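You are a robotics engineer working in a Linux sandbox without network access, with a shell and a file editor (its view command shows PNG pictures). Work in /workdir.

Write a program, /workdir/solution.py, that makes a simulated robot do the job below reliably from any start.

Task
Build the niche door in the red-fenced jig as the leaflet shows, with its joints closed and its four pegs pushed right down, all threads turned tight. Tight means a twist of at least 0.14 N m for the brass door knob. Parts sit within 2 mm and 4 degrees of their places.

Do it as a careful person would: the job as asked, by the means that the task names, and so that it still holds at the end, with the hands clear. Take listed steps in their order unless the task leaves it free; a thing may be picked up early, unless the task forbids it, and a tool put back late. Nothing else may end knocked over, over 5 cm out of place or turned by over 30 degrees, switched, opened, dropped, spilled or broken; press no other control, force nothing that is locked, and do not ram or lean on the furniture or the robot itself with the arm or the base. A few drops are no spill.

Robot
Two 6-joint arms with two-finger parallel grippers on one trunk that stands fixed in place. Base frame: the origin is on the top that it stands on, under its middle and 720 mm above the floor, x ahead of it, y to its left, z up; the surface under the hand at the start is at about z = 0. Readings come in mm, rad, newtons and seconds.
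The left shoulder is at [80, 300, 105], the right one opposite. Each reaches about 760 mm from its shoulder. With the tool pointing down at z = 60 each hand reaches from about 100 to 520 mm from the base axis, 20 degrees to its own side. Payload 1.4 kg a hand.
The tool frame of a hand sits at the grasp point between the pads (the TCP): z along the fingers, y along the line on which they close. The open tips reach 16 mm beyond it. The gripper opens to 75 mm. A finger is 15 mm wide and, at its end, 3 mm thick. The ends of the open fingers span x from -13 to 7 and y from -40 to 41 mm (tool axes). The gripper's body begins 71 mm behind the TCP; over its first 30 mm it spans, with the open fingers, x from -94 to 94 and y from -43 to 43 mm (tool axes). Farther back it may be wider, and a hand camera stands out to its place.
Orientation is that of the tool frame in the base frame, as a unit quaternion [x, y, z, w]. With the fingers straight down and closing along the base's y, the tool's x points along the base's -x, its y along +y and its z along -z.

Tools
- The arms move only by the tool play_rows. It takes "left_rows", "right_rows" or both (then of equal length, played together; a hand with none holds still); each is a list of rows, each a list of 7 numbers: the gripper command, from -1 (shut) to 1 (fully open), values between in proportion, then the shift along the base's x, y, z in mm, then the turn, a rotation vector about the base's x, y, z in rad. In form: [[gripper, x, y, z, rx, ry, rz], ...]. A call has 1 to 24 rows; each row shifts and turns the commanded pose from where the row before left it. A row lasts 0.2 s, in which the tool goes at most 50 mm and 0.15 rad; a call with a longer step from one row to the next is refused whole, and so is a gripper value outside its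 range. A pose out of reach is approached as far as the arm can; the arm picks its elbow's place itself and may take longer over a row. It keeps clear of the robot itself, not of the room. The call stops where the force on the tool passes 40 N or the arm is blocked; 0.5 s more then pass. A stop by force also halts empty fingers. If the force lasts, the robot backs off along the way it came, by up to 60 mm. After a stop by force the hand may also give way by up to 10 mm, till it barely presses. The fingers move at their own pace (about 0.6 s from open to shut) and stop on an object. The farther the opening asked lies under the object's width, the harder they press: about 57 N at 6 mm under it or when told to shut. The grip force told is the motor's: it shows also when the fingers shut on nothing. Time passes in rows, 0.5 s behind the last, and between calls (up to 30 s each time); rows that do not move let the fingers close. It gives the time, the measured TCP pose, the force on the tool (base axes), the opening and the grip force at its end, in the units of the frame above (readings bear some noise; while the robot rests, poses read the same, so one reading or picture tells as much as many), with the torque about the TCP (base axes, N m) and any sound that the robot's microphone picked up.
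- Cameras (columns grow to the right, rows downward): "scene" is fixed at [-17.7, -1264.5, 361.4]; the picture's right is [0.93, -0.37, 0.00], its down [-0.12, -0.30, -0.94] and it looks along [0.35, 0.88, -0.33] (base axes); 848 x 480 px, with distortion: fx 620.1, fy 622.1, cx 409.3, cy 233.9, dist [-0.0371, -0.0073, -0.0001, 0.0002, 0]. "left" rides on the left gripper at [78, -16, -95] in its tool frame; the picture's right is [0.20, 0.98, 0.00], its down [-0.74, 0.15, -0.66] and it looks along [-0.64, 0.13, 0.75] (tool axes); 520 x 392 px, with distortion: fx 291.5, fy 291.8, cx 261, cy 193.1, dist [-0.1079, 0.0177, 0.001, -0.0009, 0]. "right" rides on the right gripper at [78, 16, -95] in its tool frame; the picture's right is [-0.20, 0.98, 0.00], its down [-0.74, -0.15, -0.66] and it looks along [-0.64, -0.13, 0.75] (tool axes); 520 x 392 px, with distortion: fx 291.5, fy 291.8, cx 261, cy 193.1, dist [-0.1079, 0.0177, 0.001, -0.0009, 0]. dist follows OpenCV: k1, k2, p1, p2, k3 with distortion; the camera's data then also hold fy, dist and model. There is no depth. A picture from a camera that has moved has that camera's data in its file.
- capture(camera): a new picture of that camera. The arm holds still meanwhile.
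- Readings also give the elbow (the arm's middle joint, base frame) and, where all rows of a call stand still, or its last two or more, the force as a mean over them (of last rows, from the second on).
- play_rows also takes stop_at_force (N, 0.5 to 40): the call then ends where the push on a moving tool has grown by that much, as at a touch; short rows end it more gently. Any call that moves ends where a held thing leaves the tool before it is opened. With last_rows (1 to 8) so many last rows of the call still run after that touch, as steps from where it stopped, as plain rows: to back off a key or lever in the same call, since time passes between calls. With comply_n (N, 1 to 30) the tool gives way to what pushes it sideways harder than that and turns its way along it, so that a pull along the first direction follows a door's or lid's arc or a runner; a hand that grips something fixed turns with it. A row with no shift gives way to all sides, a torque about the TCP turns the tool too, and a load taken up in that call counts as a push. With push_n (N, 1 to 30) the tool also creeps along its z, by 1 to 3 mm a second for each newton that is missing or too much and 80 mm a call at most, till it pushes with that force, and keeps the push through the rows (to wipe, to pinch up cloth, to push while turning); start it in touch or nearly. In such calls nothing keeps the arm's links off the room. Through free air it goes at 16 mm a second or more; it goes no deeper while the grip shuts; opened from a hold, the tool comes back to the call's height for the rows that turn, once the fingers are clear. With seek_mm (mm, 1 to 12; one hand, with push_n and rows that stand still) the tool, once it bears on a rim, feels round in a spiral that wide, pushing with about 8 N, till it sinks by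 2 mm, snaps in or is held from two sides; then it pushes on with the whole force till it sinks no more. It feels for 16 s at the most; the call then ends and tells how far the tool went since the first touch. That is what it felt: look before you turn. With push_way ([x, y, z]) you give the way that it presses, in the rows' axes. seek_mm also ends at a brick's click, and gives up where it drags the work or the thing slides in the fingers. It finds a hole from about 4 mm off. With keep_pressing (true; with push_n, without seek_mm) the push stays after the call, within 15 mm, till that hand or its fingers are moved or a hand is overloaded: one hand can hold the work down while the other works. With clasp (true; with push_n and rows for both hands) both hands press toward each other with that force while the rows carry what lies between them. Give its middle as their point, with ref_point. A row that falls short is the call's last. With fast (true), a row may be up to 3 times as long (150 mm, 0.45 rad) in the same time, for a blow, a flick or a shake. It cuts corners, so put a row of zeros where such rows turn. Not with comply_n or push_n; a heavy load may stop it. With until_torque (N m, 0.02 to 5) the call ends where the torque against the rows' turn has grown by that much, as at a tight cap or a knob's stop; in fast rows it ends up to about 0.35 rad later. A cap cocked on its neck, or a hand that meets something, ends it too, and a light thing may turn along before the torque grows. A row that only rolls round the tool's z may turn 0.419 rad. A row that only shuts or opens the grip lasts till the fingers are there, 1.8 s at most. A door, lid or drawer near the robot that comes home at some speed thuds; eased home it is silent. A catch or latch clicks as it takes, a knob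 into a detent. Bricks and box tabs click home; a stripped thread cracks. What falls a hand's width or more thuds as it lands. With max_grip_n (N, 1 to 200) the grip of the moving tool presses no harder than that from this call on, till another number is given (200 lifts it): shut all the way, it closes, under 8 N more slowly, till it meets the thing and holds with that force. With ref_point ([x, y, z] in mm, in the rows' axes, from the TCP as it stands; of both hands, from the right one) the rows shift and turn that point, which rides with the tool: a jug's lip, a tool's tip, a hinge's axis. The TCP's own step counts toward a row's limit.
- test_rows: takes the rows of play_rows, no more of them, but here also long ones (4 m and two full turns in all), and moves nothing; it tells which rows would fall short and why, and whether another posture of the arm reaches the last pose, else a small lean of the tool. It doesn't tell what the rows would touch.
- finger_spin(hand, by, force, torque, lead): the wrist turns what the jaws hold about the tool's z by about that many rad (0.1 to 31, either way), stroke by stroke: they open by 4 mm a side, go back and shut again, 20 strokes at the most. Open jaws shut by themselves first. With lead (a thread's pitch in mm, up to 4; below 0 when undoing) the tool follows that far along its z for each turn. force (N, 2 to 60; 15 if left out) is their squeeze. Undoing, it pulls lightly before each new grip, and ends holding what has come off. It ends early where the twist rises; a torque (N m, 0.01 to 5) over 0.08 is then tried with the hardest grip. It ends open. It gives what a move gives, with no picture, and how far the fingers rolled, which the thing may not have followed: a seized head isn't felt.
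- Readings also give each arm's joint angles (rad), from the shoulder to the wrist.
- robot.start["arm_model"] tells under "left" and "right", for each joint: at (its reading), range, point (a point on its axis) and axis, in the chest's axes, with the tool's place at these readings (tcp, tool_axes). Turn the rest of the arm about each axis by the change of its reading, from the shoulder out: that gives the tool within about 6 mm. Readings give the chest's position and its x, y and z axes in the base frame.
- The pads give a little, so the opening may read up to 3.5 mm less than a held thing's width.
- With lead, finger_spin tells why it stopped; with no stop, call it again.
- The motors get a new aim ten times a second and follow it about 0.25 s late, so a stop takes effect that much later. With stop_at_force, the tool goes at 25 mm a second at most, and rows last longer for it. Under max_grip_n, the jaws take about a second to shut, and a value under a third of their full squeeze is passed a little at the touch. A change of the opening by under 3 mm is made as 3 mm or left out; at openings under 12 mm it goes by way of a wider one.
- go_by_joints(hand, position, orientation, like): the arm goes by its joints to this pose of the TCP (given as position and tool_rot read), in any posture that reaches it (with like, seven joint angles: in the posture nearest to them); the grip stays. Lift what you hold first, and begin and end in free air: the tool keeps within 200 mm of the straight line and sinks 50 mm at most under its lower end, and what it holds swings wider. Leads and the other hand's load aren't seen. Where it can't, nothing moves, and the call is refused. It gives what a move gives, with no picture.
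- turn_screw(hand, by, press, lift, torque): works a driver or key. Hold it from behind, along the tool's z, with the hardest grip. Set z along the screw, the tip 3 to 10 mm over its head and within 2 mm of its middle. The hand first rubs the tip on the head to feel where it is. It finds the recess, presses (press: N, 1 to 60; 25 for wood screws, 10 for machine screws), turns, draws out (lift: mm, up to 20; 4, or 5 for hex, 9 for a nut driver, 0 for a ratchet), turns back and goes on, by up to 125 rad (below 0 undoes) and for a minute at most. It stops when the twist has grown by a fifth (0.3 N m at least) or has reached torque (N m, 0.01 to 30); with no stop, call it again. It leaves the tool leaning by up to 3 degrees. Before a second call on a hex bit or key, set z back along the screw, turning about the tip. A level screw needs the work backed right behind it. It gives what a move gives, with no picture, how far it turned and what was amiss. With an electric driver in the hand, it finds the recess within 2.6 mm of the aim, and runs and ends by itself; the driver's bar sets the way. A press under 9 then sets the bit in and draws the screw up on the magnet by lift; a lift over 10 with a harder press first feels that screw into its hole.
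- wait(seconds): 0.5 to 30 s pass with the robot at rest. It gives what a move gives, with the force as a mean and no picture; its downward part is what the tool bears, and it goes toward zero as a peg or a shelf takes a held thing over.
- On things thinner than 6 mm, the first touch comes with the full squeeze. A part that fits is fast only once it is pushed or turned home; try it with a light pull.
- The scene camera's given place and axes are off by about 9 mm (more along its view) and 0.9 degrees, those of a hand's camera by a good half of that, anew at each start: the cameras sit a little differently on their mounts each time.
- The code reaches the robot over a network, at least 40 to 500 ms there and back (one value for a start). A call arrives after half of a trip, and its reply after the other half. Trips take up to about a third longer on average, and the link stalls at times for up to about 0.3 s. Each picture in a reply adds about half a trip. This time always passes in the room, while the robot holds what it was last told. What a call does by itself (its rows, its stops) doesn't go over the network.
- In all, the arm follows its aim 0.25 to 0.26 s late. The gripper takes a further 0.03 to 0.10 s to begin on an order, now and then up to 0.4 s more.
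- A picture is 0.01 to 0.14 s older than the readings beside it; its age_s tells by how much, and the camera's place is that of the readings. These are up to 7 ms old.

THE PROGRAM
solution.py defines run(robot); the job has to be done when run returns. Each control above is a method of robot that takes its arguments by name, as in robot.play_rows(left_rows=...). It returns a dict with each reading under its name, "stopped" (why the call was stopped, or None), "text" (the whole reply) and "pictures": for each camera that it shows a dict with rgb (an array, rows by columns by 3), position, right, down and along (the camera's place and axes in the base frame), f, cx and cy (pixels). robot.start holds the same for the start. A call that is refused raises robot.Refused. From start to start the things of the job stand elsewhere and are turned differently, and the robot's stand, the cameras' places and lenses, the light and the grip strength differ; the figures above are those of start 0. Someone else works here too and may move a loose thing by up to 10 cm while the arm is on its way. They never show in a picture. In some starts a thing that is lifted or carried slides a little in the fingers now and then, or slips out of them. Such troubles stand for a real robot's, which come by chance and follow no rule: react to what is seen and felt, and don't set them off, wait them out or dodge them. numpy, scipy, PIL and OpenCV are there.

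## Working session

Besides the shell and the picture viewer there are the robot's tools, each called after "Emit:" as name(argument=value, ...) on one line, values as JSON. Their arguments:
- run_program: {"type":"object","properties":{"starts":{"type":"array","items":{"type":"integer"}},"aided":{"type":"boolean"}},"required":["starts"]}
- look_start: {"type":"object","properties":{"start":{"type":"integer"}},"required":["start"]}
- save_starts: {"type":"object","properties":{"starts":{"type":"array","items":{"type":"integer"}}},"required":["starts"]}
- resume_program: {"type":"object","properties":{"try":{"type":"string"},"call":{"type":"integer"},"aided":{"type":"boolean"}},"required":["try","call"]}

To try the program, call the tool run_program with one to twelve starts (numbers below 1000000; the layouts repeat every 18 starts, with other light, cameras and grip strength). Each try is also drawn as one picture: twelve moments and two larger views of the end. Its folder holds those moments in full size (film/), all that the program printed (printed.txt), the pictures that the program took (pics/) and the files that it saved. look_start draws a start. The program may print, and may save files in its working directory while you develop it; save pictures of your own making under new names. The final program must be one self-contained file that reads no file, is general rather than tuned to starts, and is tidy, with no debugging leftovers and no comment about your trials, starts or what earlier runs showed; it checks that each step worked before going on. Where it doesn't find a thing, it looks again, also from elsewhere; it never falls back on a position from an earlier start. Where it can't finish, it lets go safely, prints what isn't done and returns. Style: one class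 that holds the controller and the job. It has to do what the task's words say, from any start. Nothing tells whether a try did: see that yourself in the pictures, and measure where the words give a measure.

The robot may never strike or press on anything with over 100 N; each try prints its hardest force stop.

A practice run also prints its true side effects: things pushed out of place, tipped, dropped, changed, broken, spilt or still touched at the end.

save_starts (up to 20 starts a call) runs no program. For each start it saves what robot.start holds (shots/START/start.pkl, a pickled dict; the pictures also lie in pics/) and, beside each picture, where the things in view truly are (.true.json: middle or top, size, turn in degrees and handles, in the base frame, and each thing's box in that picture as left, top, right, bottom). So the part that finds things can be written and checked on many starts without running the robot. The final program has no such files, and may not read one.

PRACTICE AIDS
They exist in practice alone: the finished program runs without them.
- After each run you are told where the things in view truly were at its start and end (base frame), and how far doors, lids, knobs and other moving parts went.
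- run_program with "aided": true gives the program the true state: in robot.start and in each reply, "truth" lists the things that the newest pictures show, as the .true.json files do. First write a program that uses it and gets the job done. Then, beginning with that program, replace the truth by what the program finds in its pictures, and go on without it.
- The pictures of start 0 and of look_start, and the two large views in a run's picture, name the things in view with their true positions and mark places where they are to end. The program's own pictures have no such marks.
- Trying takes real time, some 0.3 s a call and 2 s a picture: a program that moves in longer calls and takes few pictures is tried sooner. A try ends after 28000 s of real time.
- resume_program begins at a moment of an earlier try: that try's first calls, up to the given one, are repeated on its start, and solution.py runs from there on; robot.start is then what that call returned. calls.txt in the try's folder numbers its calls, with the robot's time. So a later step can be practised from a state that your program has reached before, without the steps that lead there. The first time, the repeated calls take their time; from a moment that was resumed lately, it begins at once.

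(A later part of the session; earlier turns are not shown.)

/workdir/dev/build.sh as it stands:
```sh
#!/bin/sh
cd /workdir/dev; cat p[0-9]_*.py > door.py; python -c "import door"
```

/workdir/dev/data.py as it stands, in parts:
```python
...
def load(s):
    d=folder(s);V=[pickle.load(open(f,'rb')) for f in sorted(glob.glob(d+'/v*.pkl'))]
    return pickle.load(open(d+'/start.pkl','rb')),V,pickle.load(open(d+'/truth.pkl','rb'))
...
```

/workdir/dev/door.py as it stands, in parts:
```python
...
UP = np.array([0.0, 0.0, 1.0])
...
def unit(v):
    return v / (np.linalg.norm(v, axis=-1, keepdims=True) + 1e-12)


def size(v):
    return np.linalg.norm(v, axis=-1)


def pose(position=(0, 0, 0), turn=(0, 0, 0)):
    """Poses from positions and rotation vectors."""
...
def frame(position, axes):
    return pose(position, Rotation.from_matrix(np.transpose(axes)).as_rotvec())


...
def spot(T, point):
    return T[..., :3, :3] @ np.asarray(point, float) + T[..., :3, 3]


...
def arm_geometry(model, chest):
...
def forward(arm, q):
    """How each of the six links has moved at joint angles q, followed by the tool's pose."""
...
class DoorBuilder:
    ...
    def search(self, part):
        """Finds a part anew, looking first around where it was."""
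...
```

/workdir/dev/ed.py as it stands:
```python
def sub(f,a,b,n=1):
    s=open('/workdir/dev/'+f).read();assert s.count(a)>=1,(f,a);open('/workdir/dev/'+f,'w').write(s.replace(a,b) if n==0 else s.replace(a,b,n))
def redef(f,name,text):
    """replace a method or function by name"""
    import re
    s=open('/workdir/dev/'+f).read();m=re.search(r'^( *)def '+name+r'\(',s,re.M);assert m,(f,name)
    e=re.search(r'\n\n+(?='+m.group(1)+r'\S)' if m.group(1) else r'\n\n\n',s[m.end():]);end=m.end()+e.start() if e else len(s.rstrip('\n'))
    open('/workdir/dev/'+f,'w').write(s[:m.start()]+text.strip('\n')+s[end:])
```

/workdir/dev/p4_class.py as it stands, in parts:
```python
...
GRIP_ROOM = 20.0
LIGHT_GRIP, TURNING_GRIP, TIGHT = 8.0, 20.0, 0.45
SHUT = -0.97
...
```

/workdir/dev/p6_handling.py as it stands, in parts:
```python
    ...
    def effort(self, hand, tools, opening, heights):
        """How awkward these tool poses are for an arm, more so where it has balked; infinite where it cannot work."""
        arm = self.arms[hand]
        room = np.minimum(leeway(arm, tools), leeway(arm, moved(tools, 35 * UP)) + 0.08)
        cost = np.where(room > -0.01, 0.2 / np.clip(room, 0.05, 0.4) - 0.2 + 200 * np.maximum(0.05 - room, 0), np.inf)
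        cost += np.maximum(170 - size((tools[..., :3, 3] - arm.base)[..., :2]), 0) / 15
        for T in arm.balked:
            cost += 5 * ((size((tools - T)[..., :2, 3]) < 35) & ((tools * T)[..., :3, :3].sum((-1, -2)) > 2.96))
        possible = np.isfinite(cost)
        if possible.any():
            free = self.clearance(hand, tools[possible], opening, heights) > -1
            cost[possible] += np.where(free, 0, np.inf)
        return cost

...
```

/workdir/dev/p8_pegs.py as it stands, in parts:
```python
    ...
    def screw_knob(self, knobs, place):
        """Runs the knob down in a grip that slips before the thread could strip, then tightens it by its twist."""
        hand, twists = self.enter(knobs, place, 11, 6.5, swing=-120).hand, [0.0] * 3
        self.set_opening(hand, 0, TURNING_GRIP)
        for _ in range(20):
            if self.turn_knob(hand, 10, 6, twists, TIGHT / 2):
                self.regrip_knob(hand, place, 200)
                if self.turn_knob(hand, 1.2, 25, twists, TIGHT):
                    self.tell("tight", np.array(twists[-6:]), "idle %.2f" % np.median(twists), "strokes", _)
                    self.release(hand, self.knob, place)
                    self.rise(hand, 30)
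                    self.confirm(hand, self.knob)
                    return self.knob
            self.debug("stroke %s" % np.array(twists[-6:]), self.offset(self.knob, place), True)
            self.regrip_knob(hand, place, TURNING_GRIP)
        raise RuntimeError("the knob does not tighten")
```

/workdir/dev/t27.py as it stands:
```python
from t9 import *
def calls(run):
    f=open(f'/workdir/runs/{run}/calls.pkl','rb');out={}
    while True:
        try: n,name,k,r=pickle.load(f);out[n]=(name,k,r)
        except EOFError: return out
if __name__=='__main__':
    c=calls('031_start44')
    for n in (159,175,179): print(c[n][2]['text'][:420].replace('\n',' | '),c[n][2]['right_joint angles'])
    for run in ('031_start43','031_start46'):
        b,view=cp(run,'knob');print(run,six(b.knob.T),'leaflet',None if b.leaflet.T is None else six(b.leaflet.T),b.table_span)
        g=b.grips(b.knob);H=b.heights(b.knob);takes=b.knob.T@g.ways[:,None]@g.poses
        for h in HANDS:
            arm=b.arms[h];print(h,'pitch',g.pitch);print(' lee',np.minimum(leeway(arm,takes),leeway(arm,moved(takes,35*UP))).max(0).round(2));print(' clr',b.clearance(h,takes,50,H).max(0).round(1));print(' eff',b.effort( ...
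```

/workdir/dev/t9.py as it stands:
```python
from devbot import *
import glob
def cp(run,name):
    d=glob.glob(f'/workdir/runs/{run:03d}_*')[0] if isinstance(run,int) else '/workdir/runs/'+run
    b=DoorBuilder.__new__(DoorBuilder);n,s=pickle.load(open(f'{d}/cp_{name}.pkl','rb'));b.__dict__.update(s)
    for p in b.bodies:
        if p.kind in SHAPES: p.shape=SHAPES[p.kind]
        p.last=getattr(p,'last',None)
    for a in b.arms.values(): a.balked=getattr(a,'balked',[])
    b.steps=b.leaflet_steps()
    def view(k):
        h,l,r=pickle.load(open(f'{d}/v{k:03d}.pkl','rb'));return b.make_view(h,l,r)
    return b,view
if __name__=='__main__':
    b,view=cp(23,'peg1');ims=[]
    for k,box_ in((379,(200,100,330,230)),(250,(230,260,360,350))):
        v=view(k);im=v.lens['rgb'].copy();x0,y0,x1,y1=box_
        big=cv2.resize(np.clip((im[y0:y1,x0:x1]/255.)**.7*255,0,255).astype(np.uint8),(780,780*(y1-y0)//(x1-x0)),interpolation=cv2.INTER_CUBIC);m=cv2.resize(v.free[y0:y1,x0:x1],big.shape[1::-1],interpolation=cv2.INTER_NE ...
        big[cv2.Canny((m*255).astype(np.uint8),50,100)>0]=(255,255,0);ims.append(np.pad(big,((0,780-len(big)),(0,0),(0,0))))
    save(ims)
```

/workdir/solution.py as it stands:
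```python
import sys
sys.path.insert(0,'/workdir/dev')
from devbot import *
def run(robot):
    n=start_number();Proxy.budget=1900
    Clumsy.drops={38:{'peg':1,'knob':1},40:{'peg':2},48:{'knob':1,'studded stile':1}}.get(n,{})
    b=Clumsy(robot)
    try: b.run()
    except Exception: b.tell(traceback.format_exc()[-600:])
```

```bash
cd /workdir; for d in runs/03[2-6]_*; do echo "${d: -11} $(grep '^stroke' $d/log.txt | python3 -c "
import sys,re
v=[[float(x) for x in re.search(r'\[(.*?)\]',l)[1].split()] for l in sys.stdin]
print(' '.join('%.2f'%max(a) for a in v),'|',v[-1] if v else '')")  $(grep '^tight' $d/log.txt | cut -c1-60)"; done
```

```text
032_start37 0.07 0.05 0.06 0.08 0.09 0.08 0.06 0.08 0.07 | [0.07, 0.03, 0.07, 0.06, 0.05, -0.02]  tight [ 0.35 -0.06  0.2   0.34  0.46  0.66] idle 0.05 stroke
032_start43 0.05 0.08 0.07 0.08 0.07 0.07 0.09 0.08 0.09 0.08 0.10 | [0.03, 0.07, 0.06, 0.05, 0.07, 0.1]  tight [ 0.1   0.28 -0.01  0.24  0.5   0.6 ] idle 0.05 stroke
032_start44 0.09 0.08 0.07 0.09 0.10 0.01 0.07 0.07 0.06 0.01 0.07 0.18 | [0.09, 0.04, 0.08, 0.08, 0.14, 0.18]  tight [ 0.33 -0.01  0.09  0.25  0.36  0.71] idle 0.07 stroke
032_start46 0.08 0.08 0.06 0.05 0.08 0.07 0.08 0.07 0.05 | [0.05, 0.04, 0.03, 0.01, 0.04, 0.02]  tight [0.19 0.31 0.   0.14 0.39 0.5 ] idle 0.04 strokes 9
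032_start49  |   
032_start51 0.08 0.05 0.05 0.07 0.08 0.07 0.06 0.07 0.07 | [0.04, 0.07, 0.06, 0.03, 0.04, 0.05]  tight [ 0.39 -0.01  0.19  0.3   0.46  0.7 ] idle 0.04 stroke
033_start49 0.08 0.10 0.06 0.07 0.11 0.06 0.07 0.07 0.07 | [0.04, 0.07, 0.05, 0.02, 0.02, 0.02]  tight [0.12 0.37 0.03 0.22 0.4  0.65] idle 0.04 strokes 9
034_start39  |   
034_start42 0.08 0.05 0.06 0.08 0.05 0.09 0.05 0.09 0.07 | [0.03, 0.06, 0.05, 0.07, 0.04, 0.07]  tight [0.13 0.38 0.01 0.18 0.32 0.56] idle 0.04 strokes 9
034_start45 0.05 0.09 0.07 0.07 0.08 0.06 0.05 0.06 0.08 | [0.01, 0.08, 0.05, 0.03, 0.07, 0.02]  tight [ 0.19  0.27 -0.08  0.18  0.31  0.52] idle 0.04 stroke
034_start53  |   
035_start53 0.05 0.07 0.06 0.05 0.08 0.08 0.06 0.11 0.06 | [0.04, 0.02, 0.04, 0.04, 0.06, 0.04]  tight [0.25 0.29 0.43 0.37 0.47 0.5 ] idle 0.04 strokes 9
036_start38 0.08 0.08 0.10 0.07 0.06 0.07 0.10 0.05 0.07 | [0.05, 0.04, 0.06, 0.07, 0.06, 0.0]  tight [0.32 0.01 0.1  0.32 0.48 0.62] idle 0.04 strokes 9
036_start40 0.06 0.07 0.07 0.07 0.07 0.05 0.05 0.06 0.07 0.21 | [0.08, 0.04, 0.04, 0.08, 0.09, 0.21]  tight [0.36 0.12 0.25 0.4  0.52 0.61] idle 0.19 strokes 0
036_start46 0.07 0.05 0.08 0.06 0.07 0.08 0.06 0.04 0.07 | [0.04, 0.05, 0.07, 0.07, 0.07, 0.02]  tight [ 0.4  -0.02  0.12  0.29  0.49  0.77] idle 0.04 stroke
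036_start48 0.06 0.04 0.07 0.05 0.10 0.04 0.06 0.08 0.07 0.22 | [0.05, 0.01, 0.06, 0.01, 0.11, 0.22]  tight [0.34 0.   0.19 0.28 0.42 0.59] idle 0.04 strokes 10
036_start49 0.06 0.05 0.06 0.09 0.08 0.08 0.04 0.04 0.08 0.24 | [0.09, 0.0, 0.02, 0.05, 0.21, 0.24]  tight [0.36 0.01 0.07 0.25 0.37 0.58] idle 0.04 strokes 10
036_start53 0.09 0.09 0.07 0.08 0.08 0.07 0.06 0.07 0.08 | [0.06, 0.08, 0.08, 0.04, 0.05, 0.06]  tight [0.29 0.48 0.42 0.46 0.47 0.63] idle 0.05 strokes 9
```

```bash
cd /workdir/dev; cat > t31.py <<'EOF'
from t27 import *
import glob
rows=[]
for d in sorted(glob.glob('/workdir/runs/03[1-6]_*')):
    run=d.split('/')[-1]
    try: c=calls(run)
    except FileNotFoundError: continue
    st=pickle.load(open('/workdir/runs/036_start53/start.pkl','rb'))
    if os.path.exists(d+'/start.pkl'): st=pickle.load(open(d+'/start.pkl','rb'))
    chest=frame(st["chest position"],st["chest axes"]);A={h:arm_geometry(st['arm_model'][h],chest) for h in HANDS}
    for n,(name,k,r) in c.items():
        h='left' if 'left_rows' in k else 'right';arm=A[h];q=np.array(r[h+'_joint angles'])[JOINTS]
        T=pose(r[h+'_position'],Rotation.from_quat(r[h+'_tool_rot']).as_rotvec());w=spot(T,arm.wrist);z=T[:3,2];side=np.cross(UP,unit((w-arm.base)*[1,1,0]))
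        m=w+115*unit(np.cross(z,side));cam=spot(T,(78,0,-95));ch=forward(arm,q);p4=spot(ch[3],arm.points[3]);sh=spot(ch[0],arm.points[1])
        rows.append((run,n,'meet' in r['text'],q[1],q[2],q[3],q[4],size((w-arm.base)[:2]),w[2],size((m-arm.base)[:2]),m[2],size((p4-arm.base)[:2]),p4[2],size(p4-sh),size(w-sh),size(cam-sh)))
print('q1 q2 q3 q4 wr wz mr mz p4r p4z p4sh wsh camsh')
for r in rows:
    if r[2]: print('HIT',r[0],r[1],np.array(r[3:]).round(2))
for key,sg in ((4,-1),(14,1),(7,1)):
    seen=set();print('--',key)
    for r in sorted(rows,key=lambda r:sg*r[key]):
        if (r[0],r[1]//30) not in seen and len(seen)<6: seen.add((r[0],r[1]//30));print(r[0],r[1],r[2],np.array(r[3:]).round(2))
EOF
python t31.py 2>&1 | cut -c1-170
```

```text
q1 q2 q3 q4 wr wz mr mz p4r p4z p4sh wsh camsh
HIT 031_start44 159 [ -0.33   2.36   0.98   1.57 191.1  227.35 305.09 242.57 181.23 300.68 253.47 210.28  70.9 ]
HIT 031_start44 166 [ -0.33   2.35   0.98   1.57 191.04 228.2  305.   243.66 181.78 301.09 254.14 210.73  71.33]
HIT 031_start44 170 [ -0.34   2.35   0.99   1.57 190.42 230.06 304.41 245.26 180.22 303.53 255.04 211.32  71.67]
HIT 031_start44 175 [ -0.32   2.35   0.98   1.58 191.5  227.14 305.55 241.94 181.92 300.68 253.91 210.49  70.94]
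HIT 031_start44 179 [ -0.33   2.35   0.99   1.57 191.05 229.   305.01 244.46 181.6  302.4  255.04 211.21  71.77]
HIT 031_start44 183 [ -0.33   2.35   0.99   1.57 191.6  229.02 305.68 243.55 182.1  302.57 255.48 211.67  72.27]
HIT 032_start44 90 [ -0.38   2.43   0.79   1.56 188.19 219.   298.09 252.86 166.55 290.07 235.98 203.13  74.67]
HIT 035_start53 794 [ -0.67   2.62   0.82   0.74 132.52 206.83 240.   247.72 106.14 276.08 191.54 151.75 118.33]
HIT 036_start53 627 [ -0.36   2.66   1.02   0.91 136.85 161.22 249.95 140.4  150.45 234.23 183.62 129.67 174.51]
-- 4
031_start50 427 False [ -0.61   2.68   0.44   1.64 156.05 198.13 248.75 266.18 112.21 257.89 178.64 164.95  90.13]
031_start47 55 False [ -0.57   2.68   0.47   1.23 158.5  192.03 255.17 254.32 118.19 254.3  178.78 163.63 104.99]
032_start44 97 False [ -0.49   2.67   0.4    1.52 170.67 183.92 268.   245.18 131.38 246.66 180.13 170.04  98.25]
036_start53 623 False [ -0.33   2.66   1.     0.9  137.88 156.7  250.73 134.54 152.9  229.26 181.94 128.72 173.81]
032_start51 55 False [ -0.6    2.65   0.86   2.15 133.11 190.69 245.28 216.03 116.79 262.27 184.75 141.96 122.  ]
036_start40 55 False [ -0.45   2.63   0.46   1.95 175.18 187.56 276.02 242.84 139.83 252.17 189.78 175.78 117.14]
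-- 14
036_start53 629 False [ -0.36   2.66   1.05   0.94 135.2  161.48 247.76 137.88 149.96 234.04 183.14 128.3  172.31]
032_start51 56 False [ -0.6    2.65   0.86   2.15 132.42 191.36 244.43 217.41 116.   262.75 184.75 141.82 122.07]
036_start53 630 False [ -0.44   2.55   1.26   0.98 132.17 196.4  243.82 168.87 149.31 268.44 208.41 144.69 186.87]
035_start53 780 False [ -0.55   2.58   1.05   0.69 133.48 201.28 248.3  207.86 128.95 274.85 201.79 148.82 125.74]
035_start53 778 False [ -0.55   2.58   1.05   0.68 132.87 202.06 247.64 209.26 128.38 275.78 202.26 148.86 125.71]
034_start39 620 False [ -0.09   2.58   1.02   2.25 165.56 140.28 272.82  98.79 192.12 209.71 201.61 149.87 161.65]
-- 7
036_start53 608 False [ -0.71   2.17   1.51   0.94  98.19 317.76 211.62 336.68  85.52 390.72 293.13 226.68 271.01]
036_start53 636 False [ -0.68   2.07   1.41   1.7  107.9  344.48 215.92 383.92  82.8  414.11 315.42 255.1  132.23]
034_start53 631 False [ -0.62   2.07   1.41   1.35 122.2  337.3  232.62 369.43 101.37 408.69 314.4  253.78 144.6 ]
035_start53 815 False [ -0.61   2.08   1.36   1.4  128.8  335.36 238.27 370.61 106.21 405.86 312.97 254.76 136.93]
032_start51 53 False [ -0.61   2.64   0.88   2.15 131.6  195.33 243.47 221.97 114.44 267.03 187.63 143.64 120.63]
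031_start46 675 False [ -0.66   2.61   0.86   0.94 132.14 210.02 240.57 248.33 108.05 279.45 195.59 153.77 119.65]
```

```bash
cd /workdir/dev; cat > /tmp/e.py <<'EOF'
from ed import *
sub('p5_search.py','''        for T in arm.balked:''','''        cost += np.maximum(185 - size(spot(tools, arm.wrist) - arm.base - arm.points[1, 2] * UP), 0) / 8
        for T in arm.balked:''') if 'for T in arm.balked:' in open('p5_search.py').read() else sub('p6_handling.py','''        for T in arm.balked:''','''        cost += np.maximum(185 - size(spot(tools, arm.wrist) - arm.base - arm.points[1, 2] * UP), 0) / 8
        for T in arm.balked:''')
sub('p4_class.py','LIGHT_GRIP, TURNING_GRIP, TIGHT = 8.0, 20.0, 0.45','LIGHT_GRIP, TURNING_GRIP = 8.0, 20.0\nSNUG, TIGHT = 0.14, 0.45')
sub('p8_pegs.py','twists, TIGHT / 2)','twists, SNUG)')
EOF
PYTHONPATH=. python /tmp/e.py && ./build.sh; cd ..; export OMP_NUM_THREADS=1 OPENBLAS_NUM_THREADS=1; python dev/t14.py 2>&1 | cut -c1-220 | sort -n; grep -n "^search peg" -B12 runs/036_start40/log.txt | grep -A14 "depth" | cut -c1-260 | tail -32
```

```text
0 R R R R R R R L R R32 R32R
1 R R!7 R R R28 R R L R R32 R
2 R35 RR L L L R L L L L RL
3 R R R R28R LR R R L R32 L40 R
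4 R35 RR L L L R L L L L R32L
5 R35 RR L L L R L L L L RL
6 RR35 RR L L L R L L L L R
7 R35 R L L L R L L L L RL
8 R35 R28 L L L R L L L L RL
9 R35 RR L L LL R L L L L RL
10 R R R LR LR R R L R L40 R51R
11 R35 R L L LL RL L L L L RL
12 RL R L L LL RL L L L L RL
13 RL RR L L LL R L L L L RL
14 R R R LR LR NONE[array([ 592., -640.,   32.])] R L R L40 R
15 L R L L L RR L L L L RL
16 R35 R L L L R L L L L LL
17 R R35R R R LR R R R R LR47 R
947-depth [-1.9 -1.3 -3.8  0.   0.   0. ]
948-#555 t986.0 l n7 g-1.00 d[14.37  1.37 37.92  1.93 -7.13 -1.11]  -> [435.2  32.1  53.9] F[ 0.9 -1.1  1.3] w8.0 
949-  lean [-1.9 -1.3 -3.8] [ 0  0 -1] 0.0 [-0.6 -0.8 -0.9  0.4 -0.2 -0. ]
950-#556 t987.0 l n2 g-1.00 d[ 2.74  0.81  7.65  0.58 -1.01 -0.13]  -> [435.3  32.3  54.2] F[-0.1 -0.6  0.3] w8.0 
951-#557 t988.1 l n1 g-0.36 d[0. 0. 0. 0. 0. 0.] {'max_grip_n': 200} -> [434.8  32.5  53. ] F[1.  0.1 0.7] w23.9 
952-#558 t989.3 l n3 g-0.36 d[-0.18  0.88 24.08 -0.01  0.15 -0.12]  -> [435.7  32.5  73.7] F[ 0.2 -0.1 -0.1] w23.9 
953-#559 look l dtool [-0.53 -0.58 -0.24  0.03  0.   -0.08] [('jig', 45, 0.93), ('stud', 83, 0.93), ('leaf', 32, 1.0), ('rail', 76, 1.0), ('slat', 48, 0.94), ('slat', 136, 0.96), ('slat', 149, 0.99)]
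954-#560 t991.1 l n3 g-0.36 d[ 0.26  0.59 30.    0.   -0.    0.  ]  -> [435.2  33.4 104.4] F[-0.7  0.9 -0.4] w23.9 
955-#561 look l dtool [ 0.09 -0.06 -0.14  0.12 -0.01  0.1 ] [('jig', 39, 0.97), ('groo', 21, 1.0), ('stud', 99, 0.83), ('leaf', 37, 1.0), ('rail', 95, 1.0), ('slat', 118, 0.99), ('slat', 168, 1.0), ('slat', 230, 0.87)]
956:search peg [442.  45.  13.]
--
991-#564 look l dtool [ 0.09 -0.1  -0.1  -0.04  0.01 -0.11] [('jig', 134, 0.99), ('groo', 60, 0.97), ('stud', 112, 0.95), ('knob', 32, 0.69), ('leaf', 60, 1.0), ('rail', 116, 0.99), ('slat', 107, 0.72), ('slat', 144, 0.66), ('slat', 142, 0.98), ('peg', 22, 1.0
992-#566 look l dtool [-0.7   0.07 -0.07  0.03 -0.    0.01] [('jig', 136, 1.0), ('stud', 213, 0.94), ('leaf', 63, 1.0), ('rail', 23, 1.0), ('rail', 92, 1.0), ('slat', 36, 0.97), ('slat', 250, 1.0), ('slat', 279, 0.99), ('peg', 24, 1.0)]
993-found [442.  46.  13.  -0.  -0.   1.]
994-#572 t1034.9 r n9 g-0.97 d[-94.45 103.22  21.32   0.35  -0.32   0.31]  -> [292.7  42.6 165.3] F[ 0.5  0.  -0.7] w0.0 
--
1086-depth [-2.4 -0.3 -2.8  0.   0.   0. ]
1087-#633 t1146.0 l n5 g-1.00 d[12.24 -5.14 24.98 -0.57 -6.9  -1.11]  -> [224.1  37.8  55.3] F[ 1.4 -1.4  0.3] w8.0 
1088-  lean [-2.4 -0.3 -2.8] [ 0  0 -1] 0.0 [-1.6 -0.3 -0.9 -0.  -0.4 -0.3]
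1089-#634 t1146.9 l n1 g-1.00 d[ 2.14 -0.46  5.16 -0.1  -1.19 -0.45]  -> [224.6  38.6  56.1] F[ 0.2 -1.3 -1.1] w8.0 
1090-#635 t1147.9 l n1 g-0.36 d[0. 0. 0. 0. 0. 0.] {'max_grip_n': 200} -> [223.4  38.   56.8] F[0.2 0.  0.1] w23.9 
1091-#636 t1149.1 l n3 g-0.36 d[-0.22  0.64 26.5   0.13 -0.13  0.05]  -> [223.3  39.1  81.5] F[-0.1 -0.1 -0.5] w23.9 
1092-#637 look l dtool [ 0.45 -0.1  -0.02  0.07  0.02 -0.05] [('jig', 132, 0.96), ('stud', 111, 0.7), ('rail', 94, 1.0), ('slat', 42, 1.0), ('slat', 83, 1.0), ('slat', 134, 0.75)]
1093-#638 t1151.3 l n3 g-0.36 d[ 0.57  0.52 29.99  0.01 -0.    0.  ]  -> [223.9  39.6 111.9] F[ 0.   1.  -0.5] w23.9 
1094-#639 look l dtool [ 0.15 -0.26  0.28  0.14 -0.04  0.01] [('jig', 148, 0.96), ('groo', 25, 0.96), ('stud', 121, 0.67), ('rail', 114, 0.99), ('slat', 84, 1.0), ('slat', 124, 1.0), ('slat', 174, 0.78)]
1095:search peg [235.  46.  14.]
```

```bash
cd /workdir/dev && ./build.sh && cd .. && python dev/final.py && wc -l solution.py && python -c "import ast;ast.parse(open('solution.py').read())" && cat dev/final.py
```

```text
1941 lines
1941 solution.py
"""door.py -> ../solution.py without the development hooks"""
import re,subprocess,sys
subprocess.run('/workdir/dev/build.sh',check=True)
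s=open('/workdir/dev/door.py').read()
s=re.sub(r'\n    def debug(_guess)?\(.*\n        .*\n','',s)
s=s.replace('self.tell(f"Trying again','print(f"Trying again')
s=re.sub(r'(?m)^ +self\.(debug|debug_guess|say|tell|checkpoint)\(.*\n','',s)
assert not re.search(r'debug|\.tell|\.say|checkpoint',s)
compile(s,'solution.py','exec')
open(sys.argv[1] if sys.argv[1:] else '/workdir/solution.py','w').write(s);print(s.count('\n'),'lines')
```

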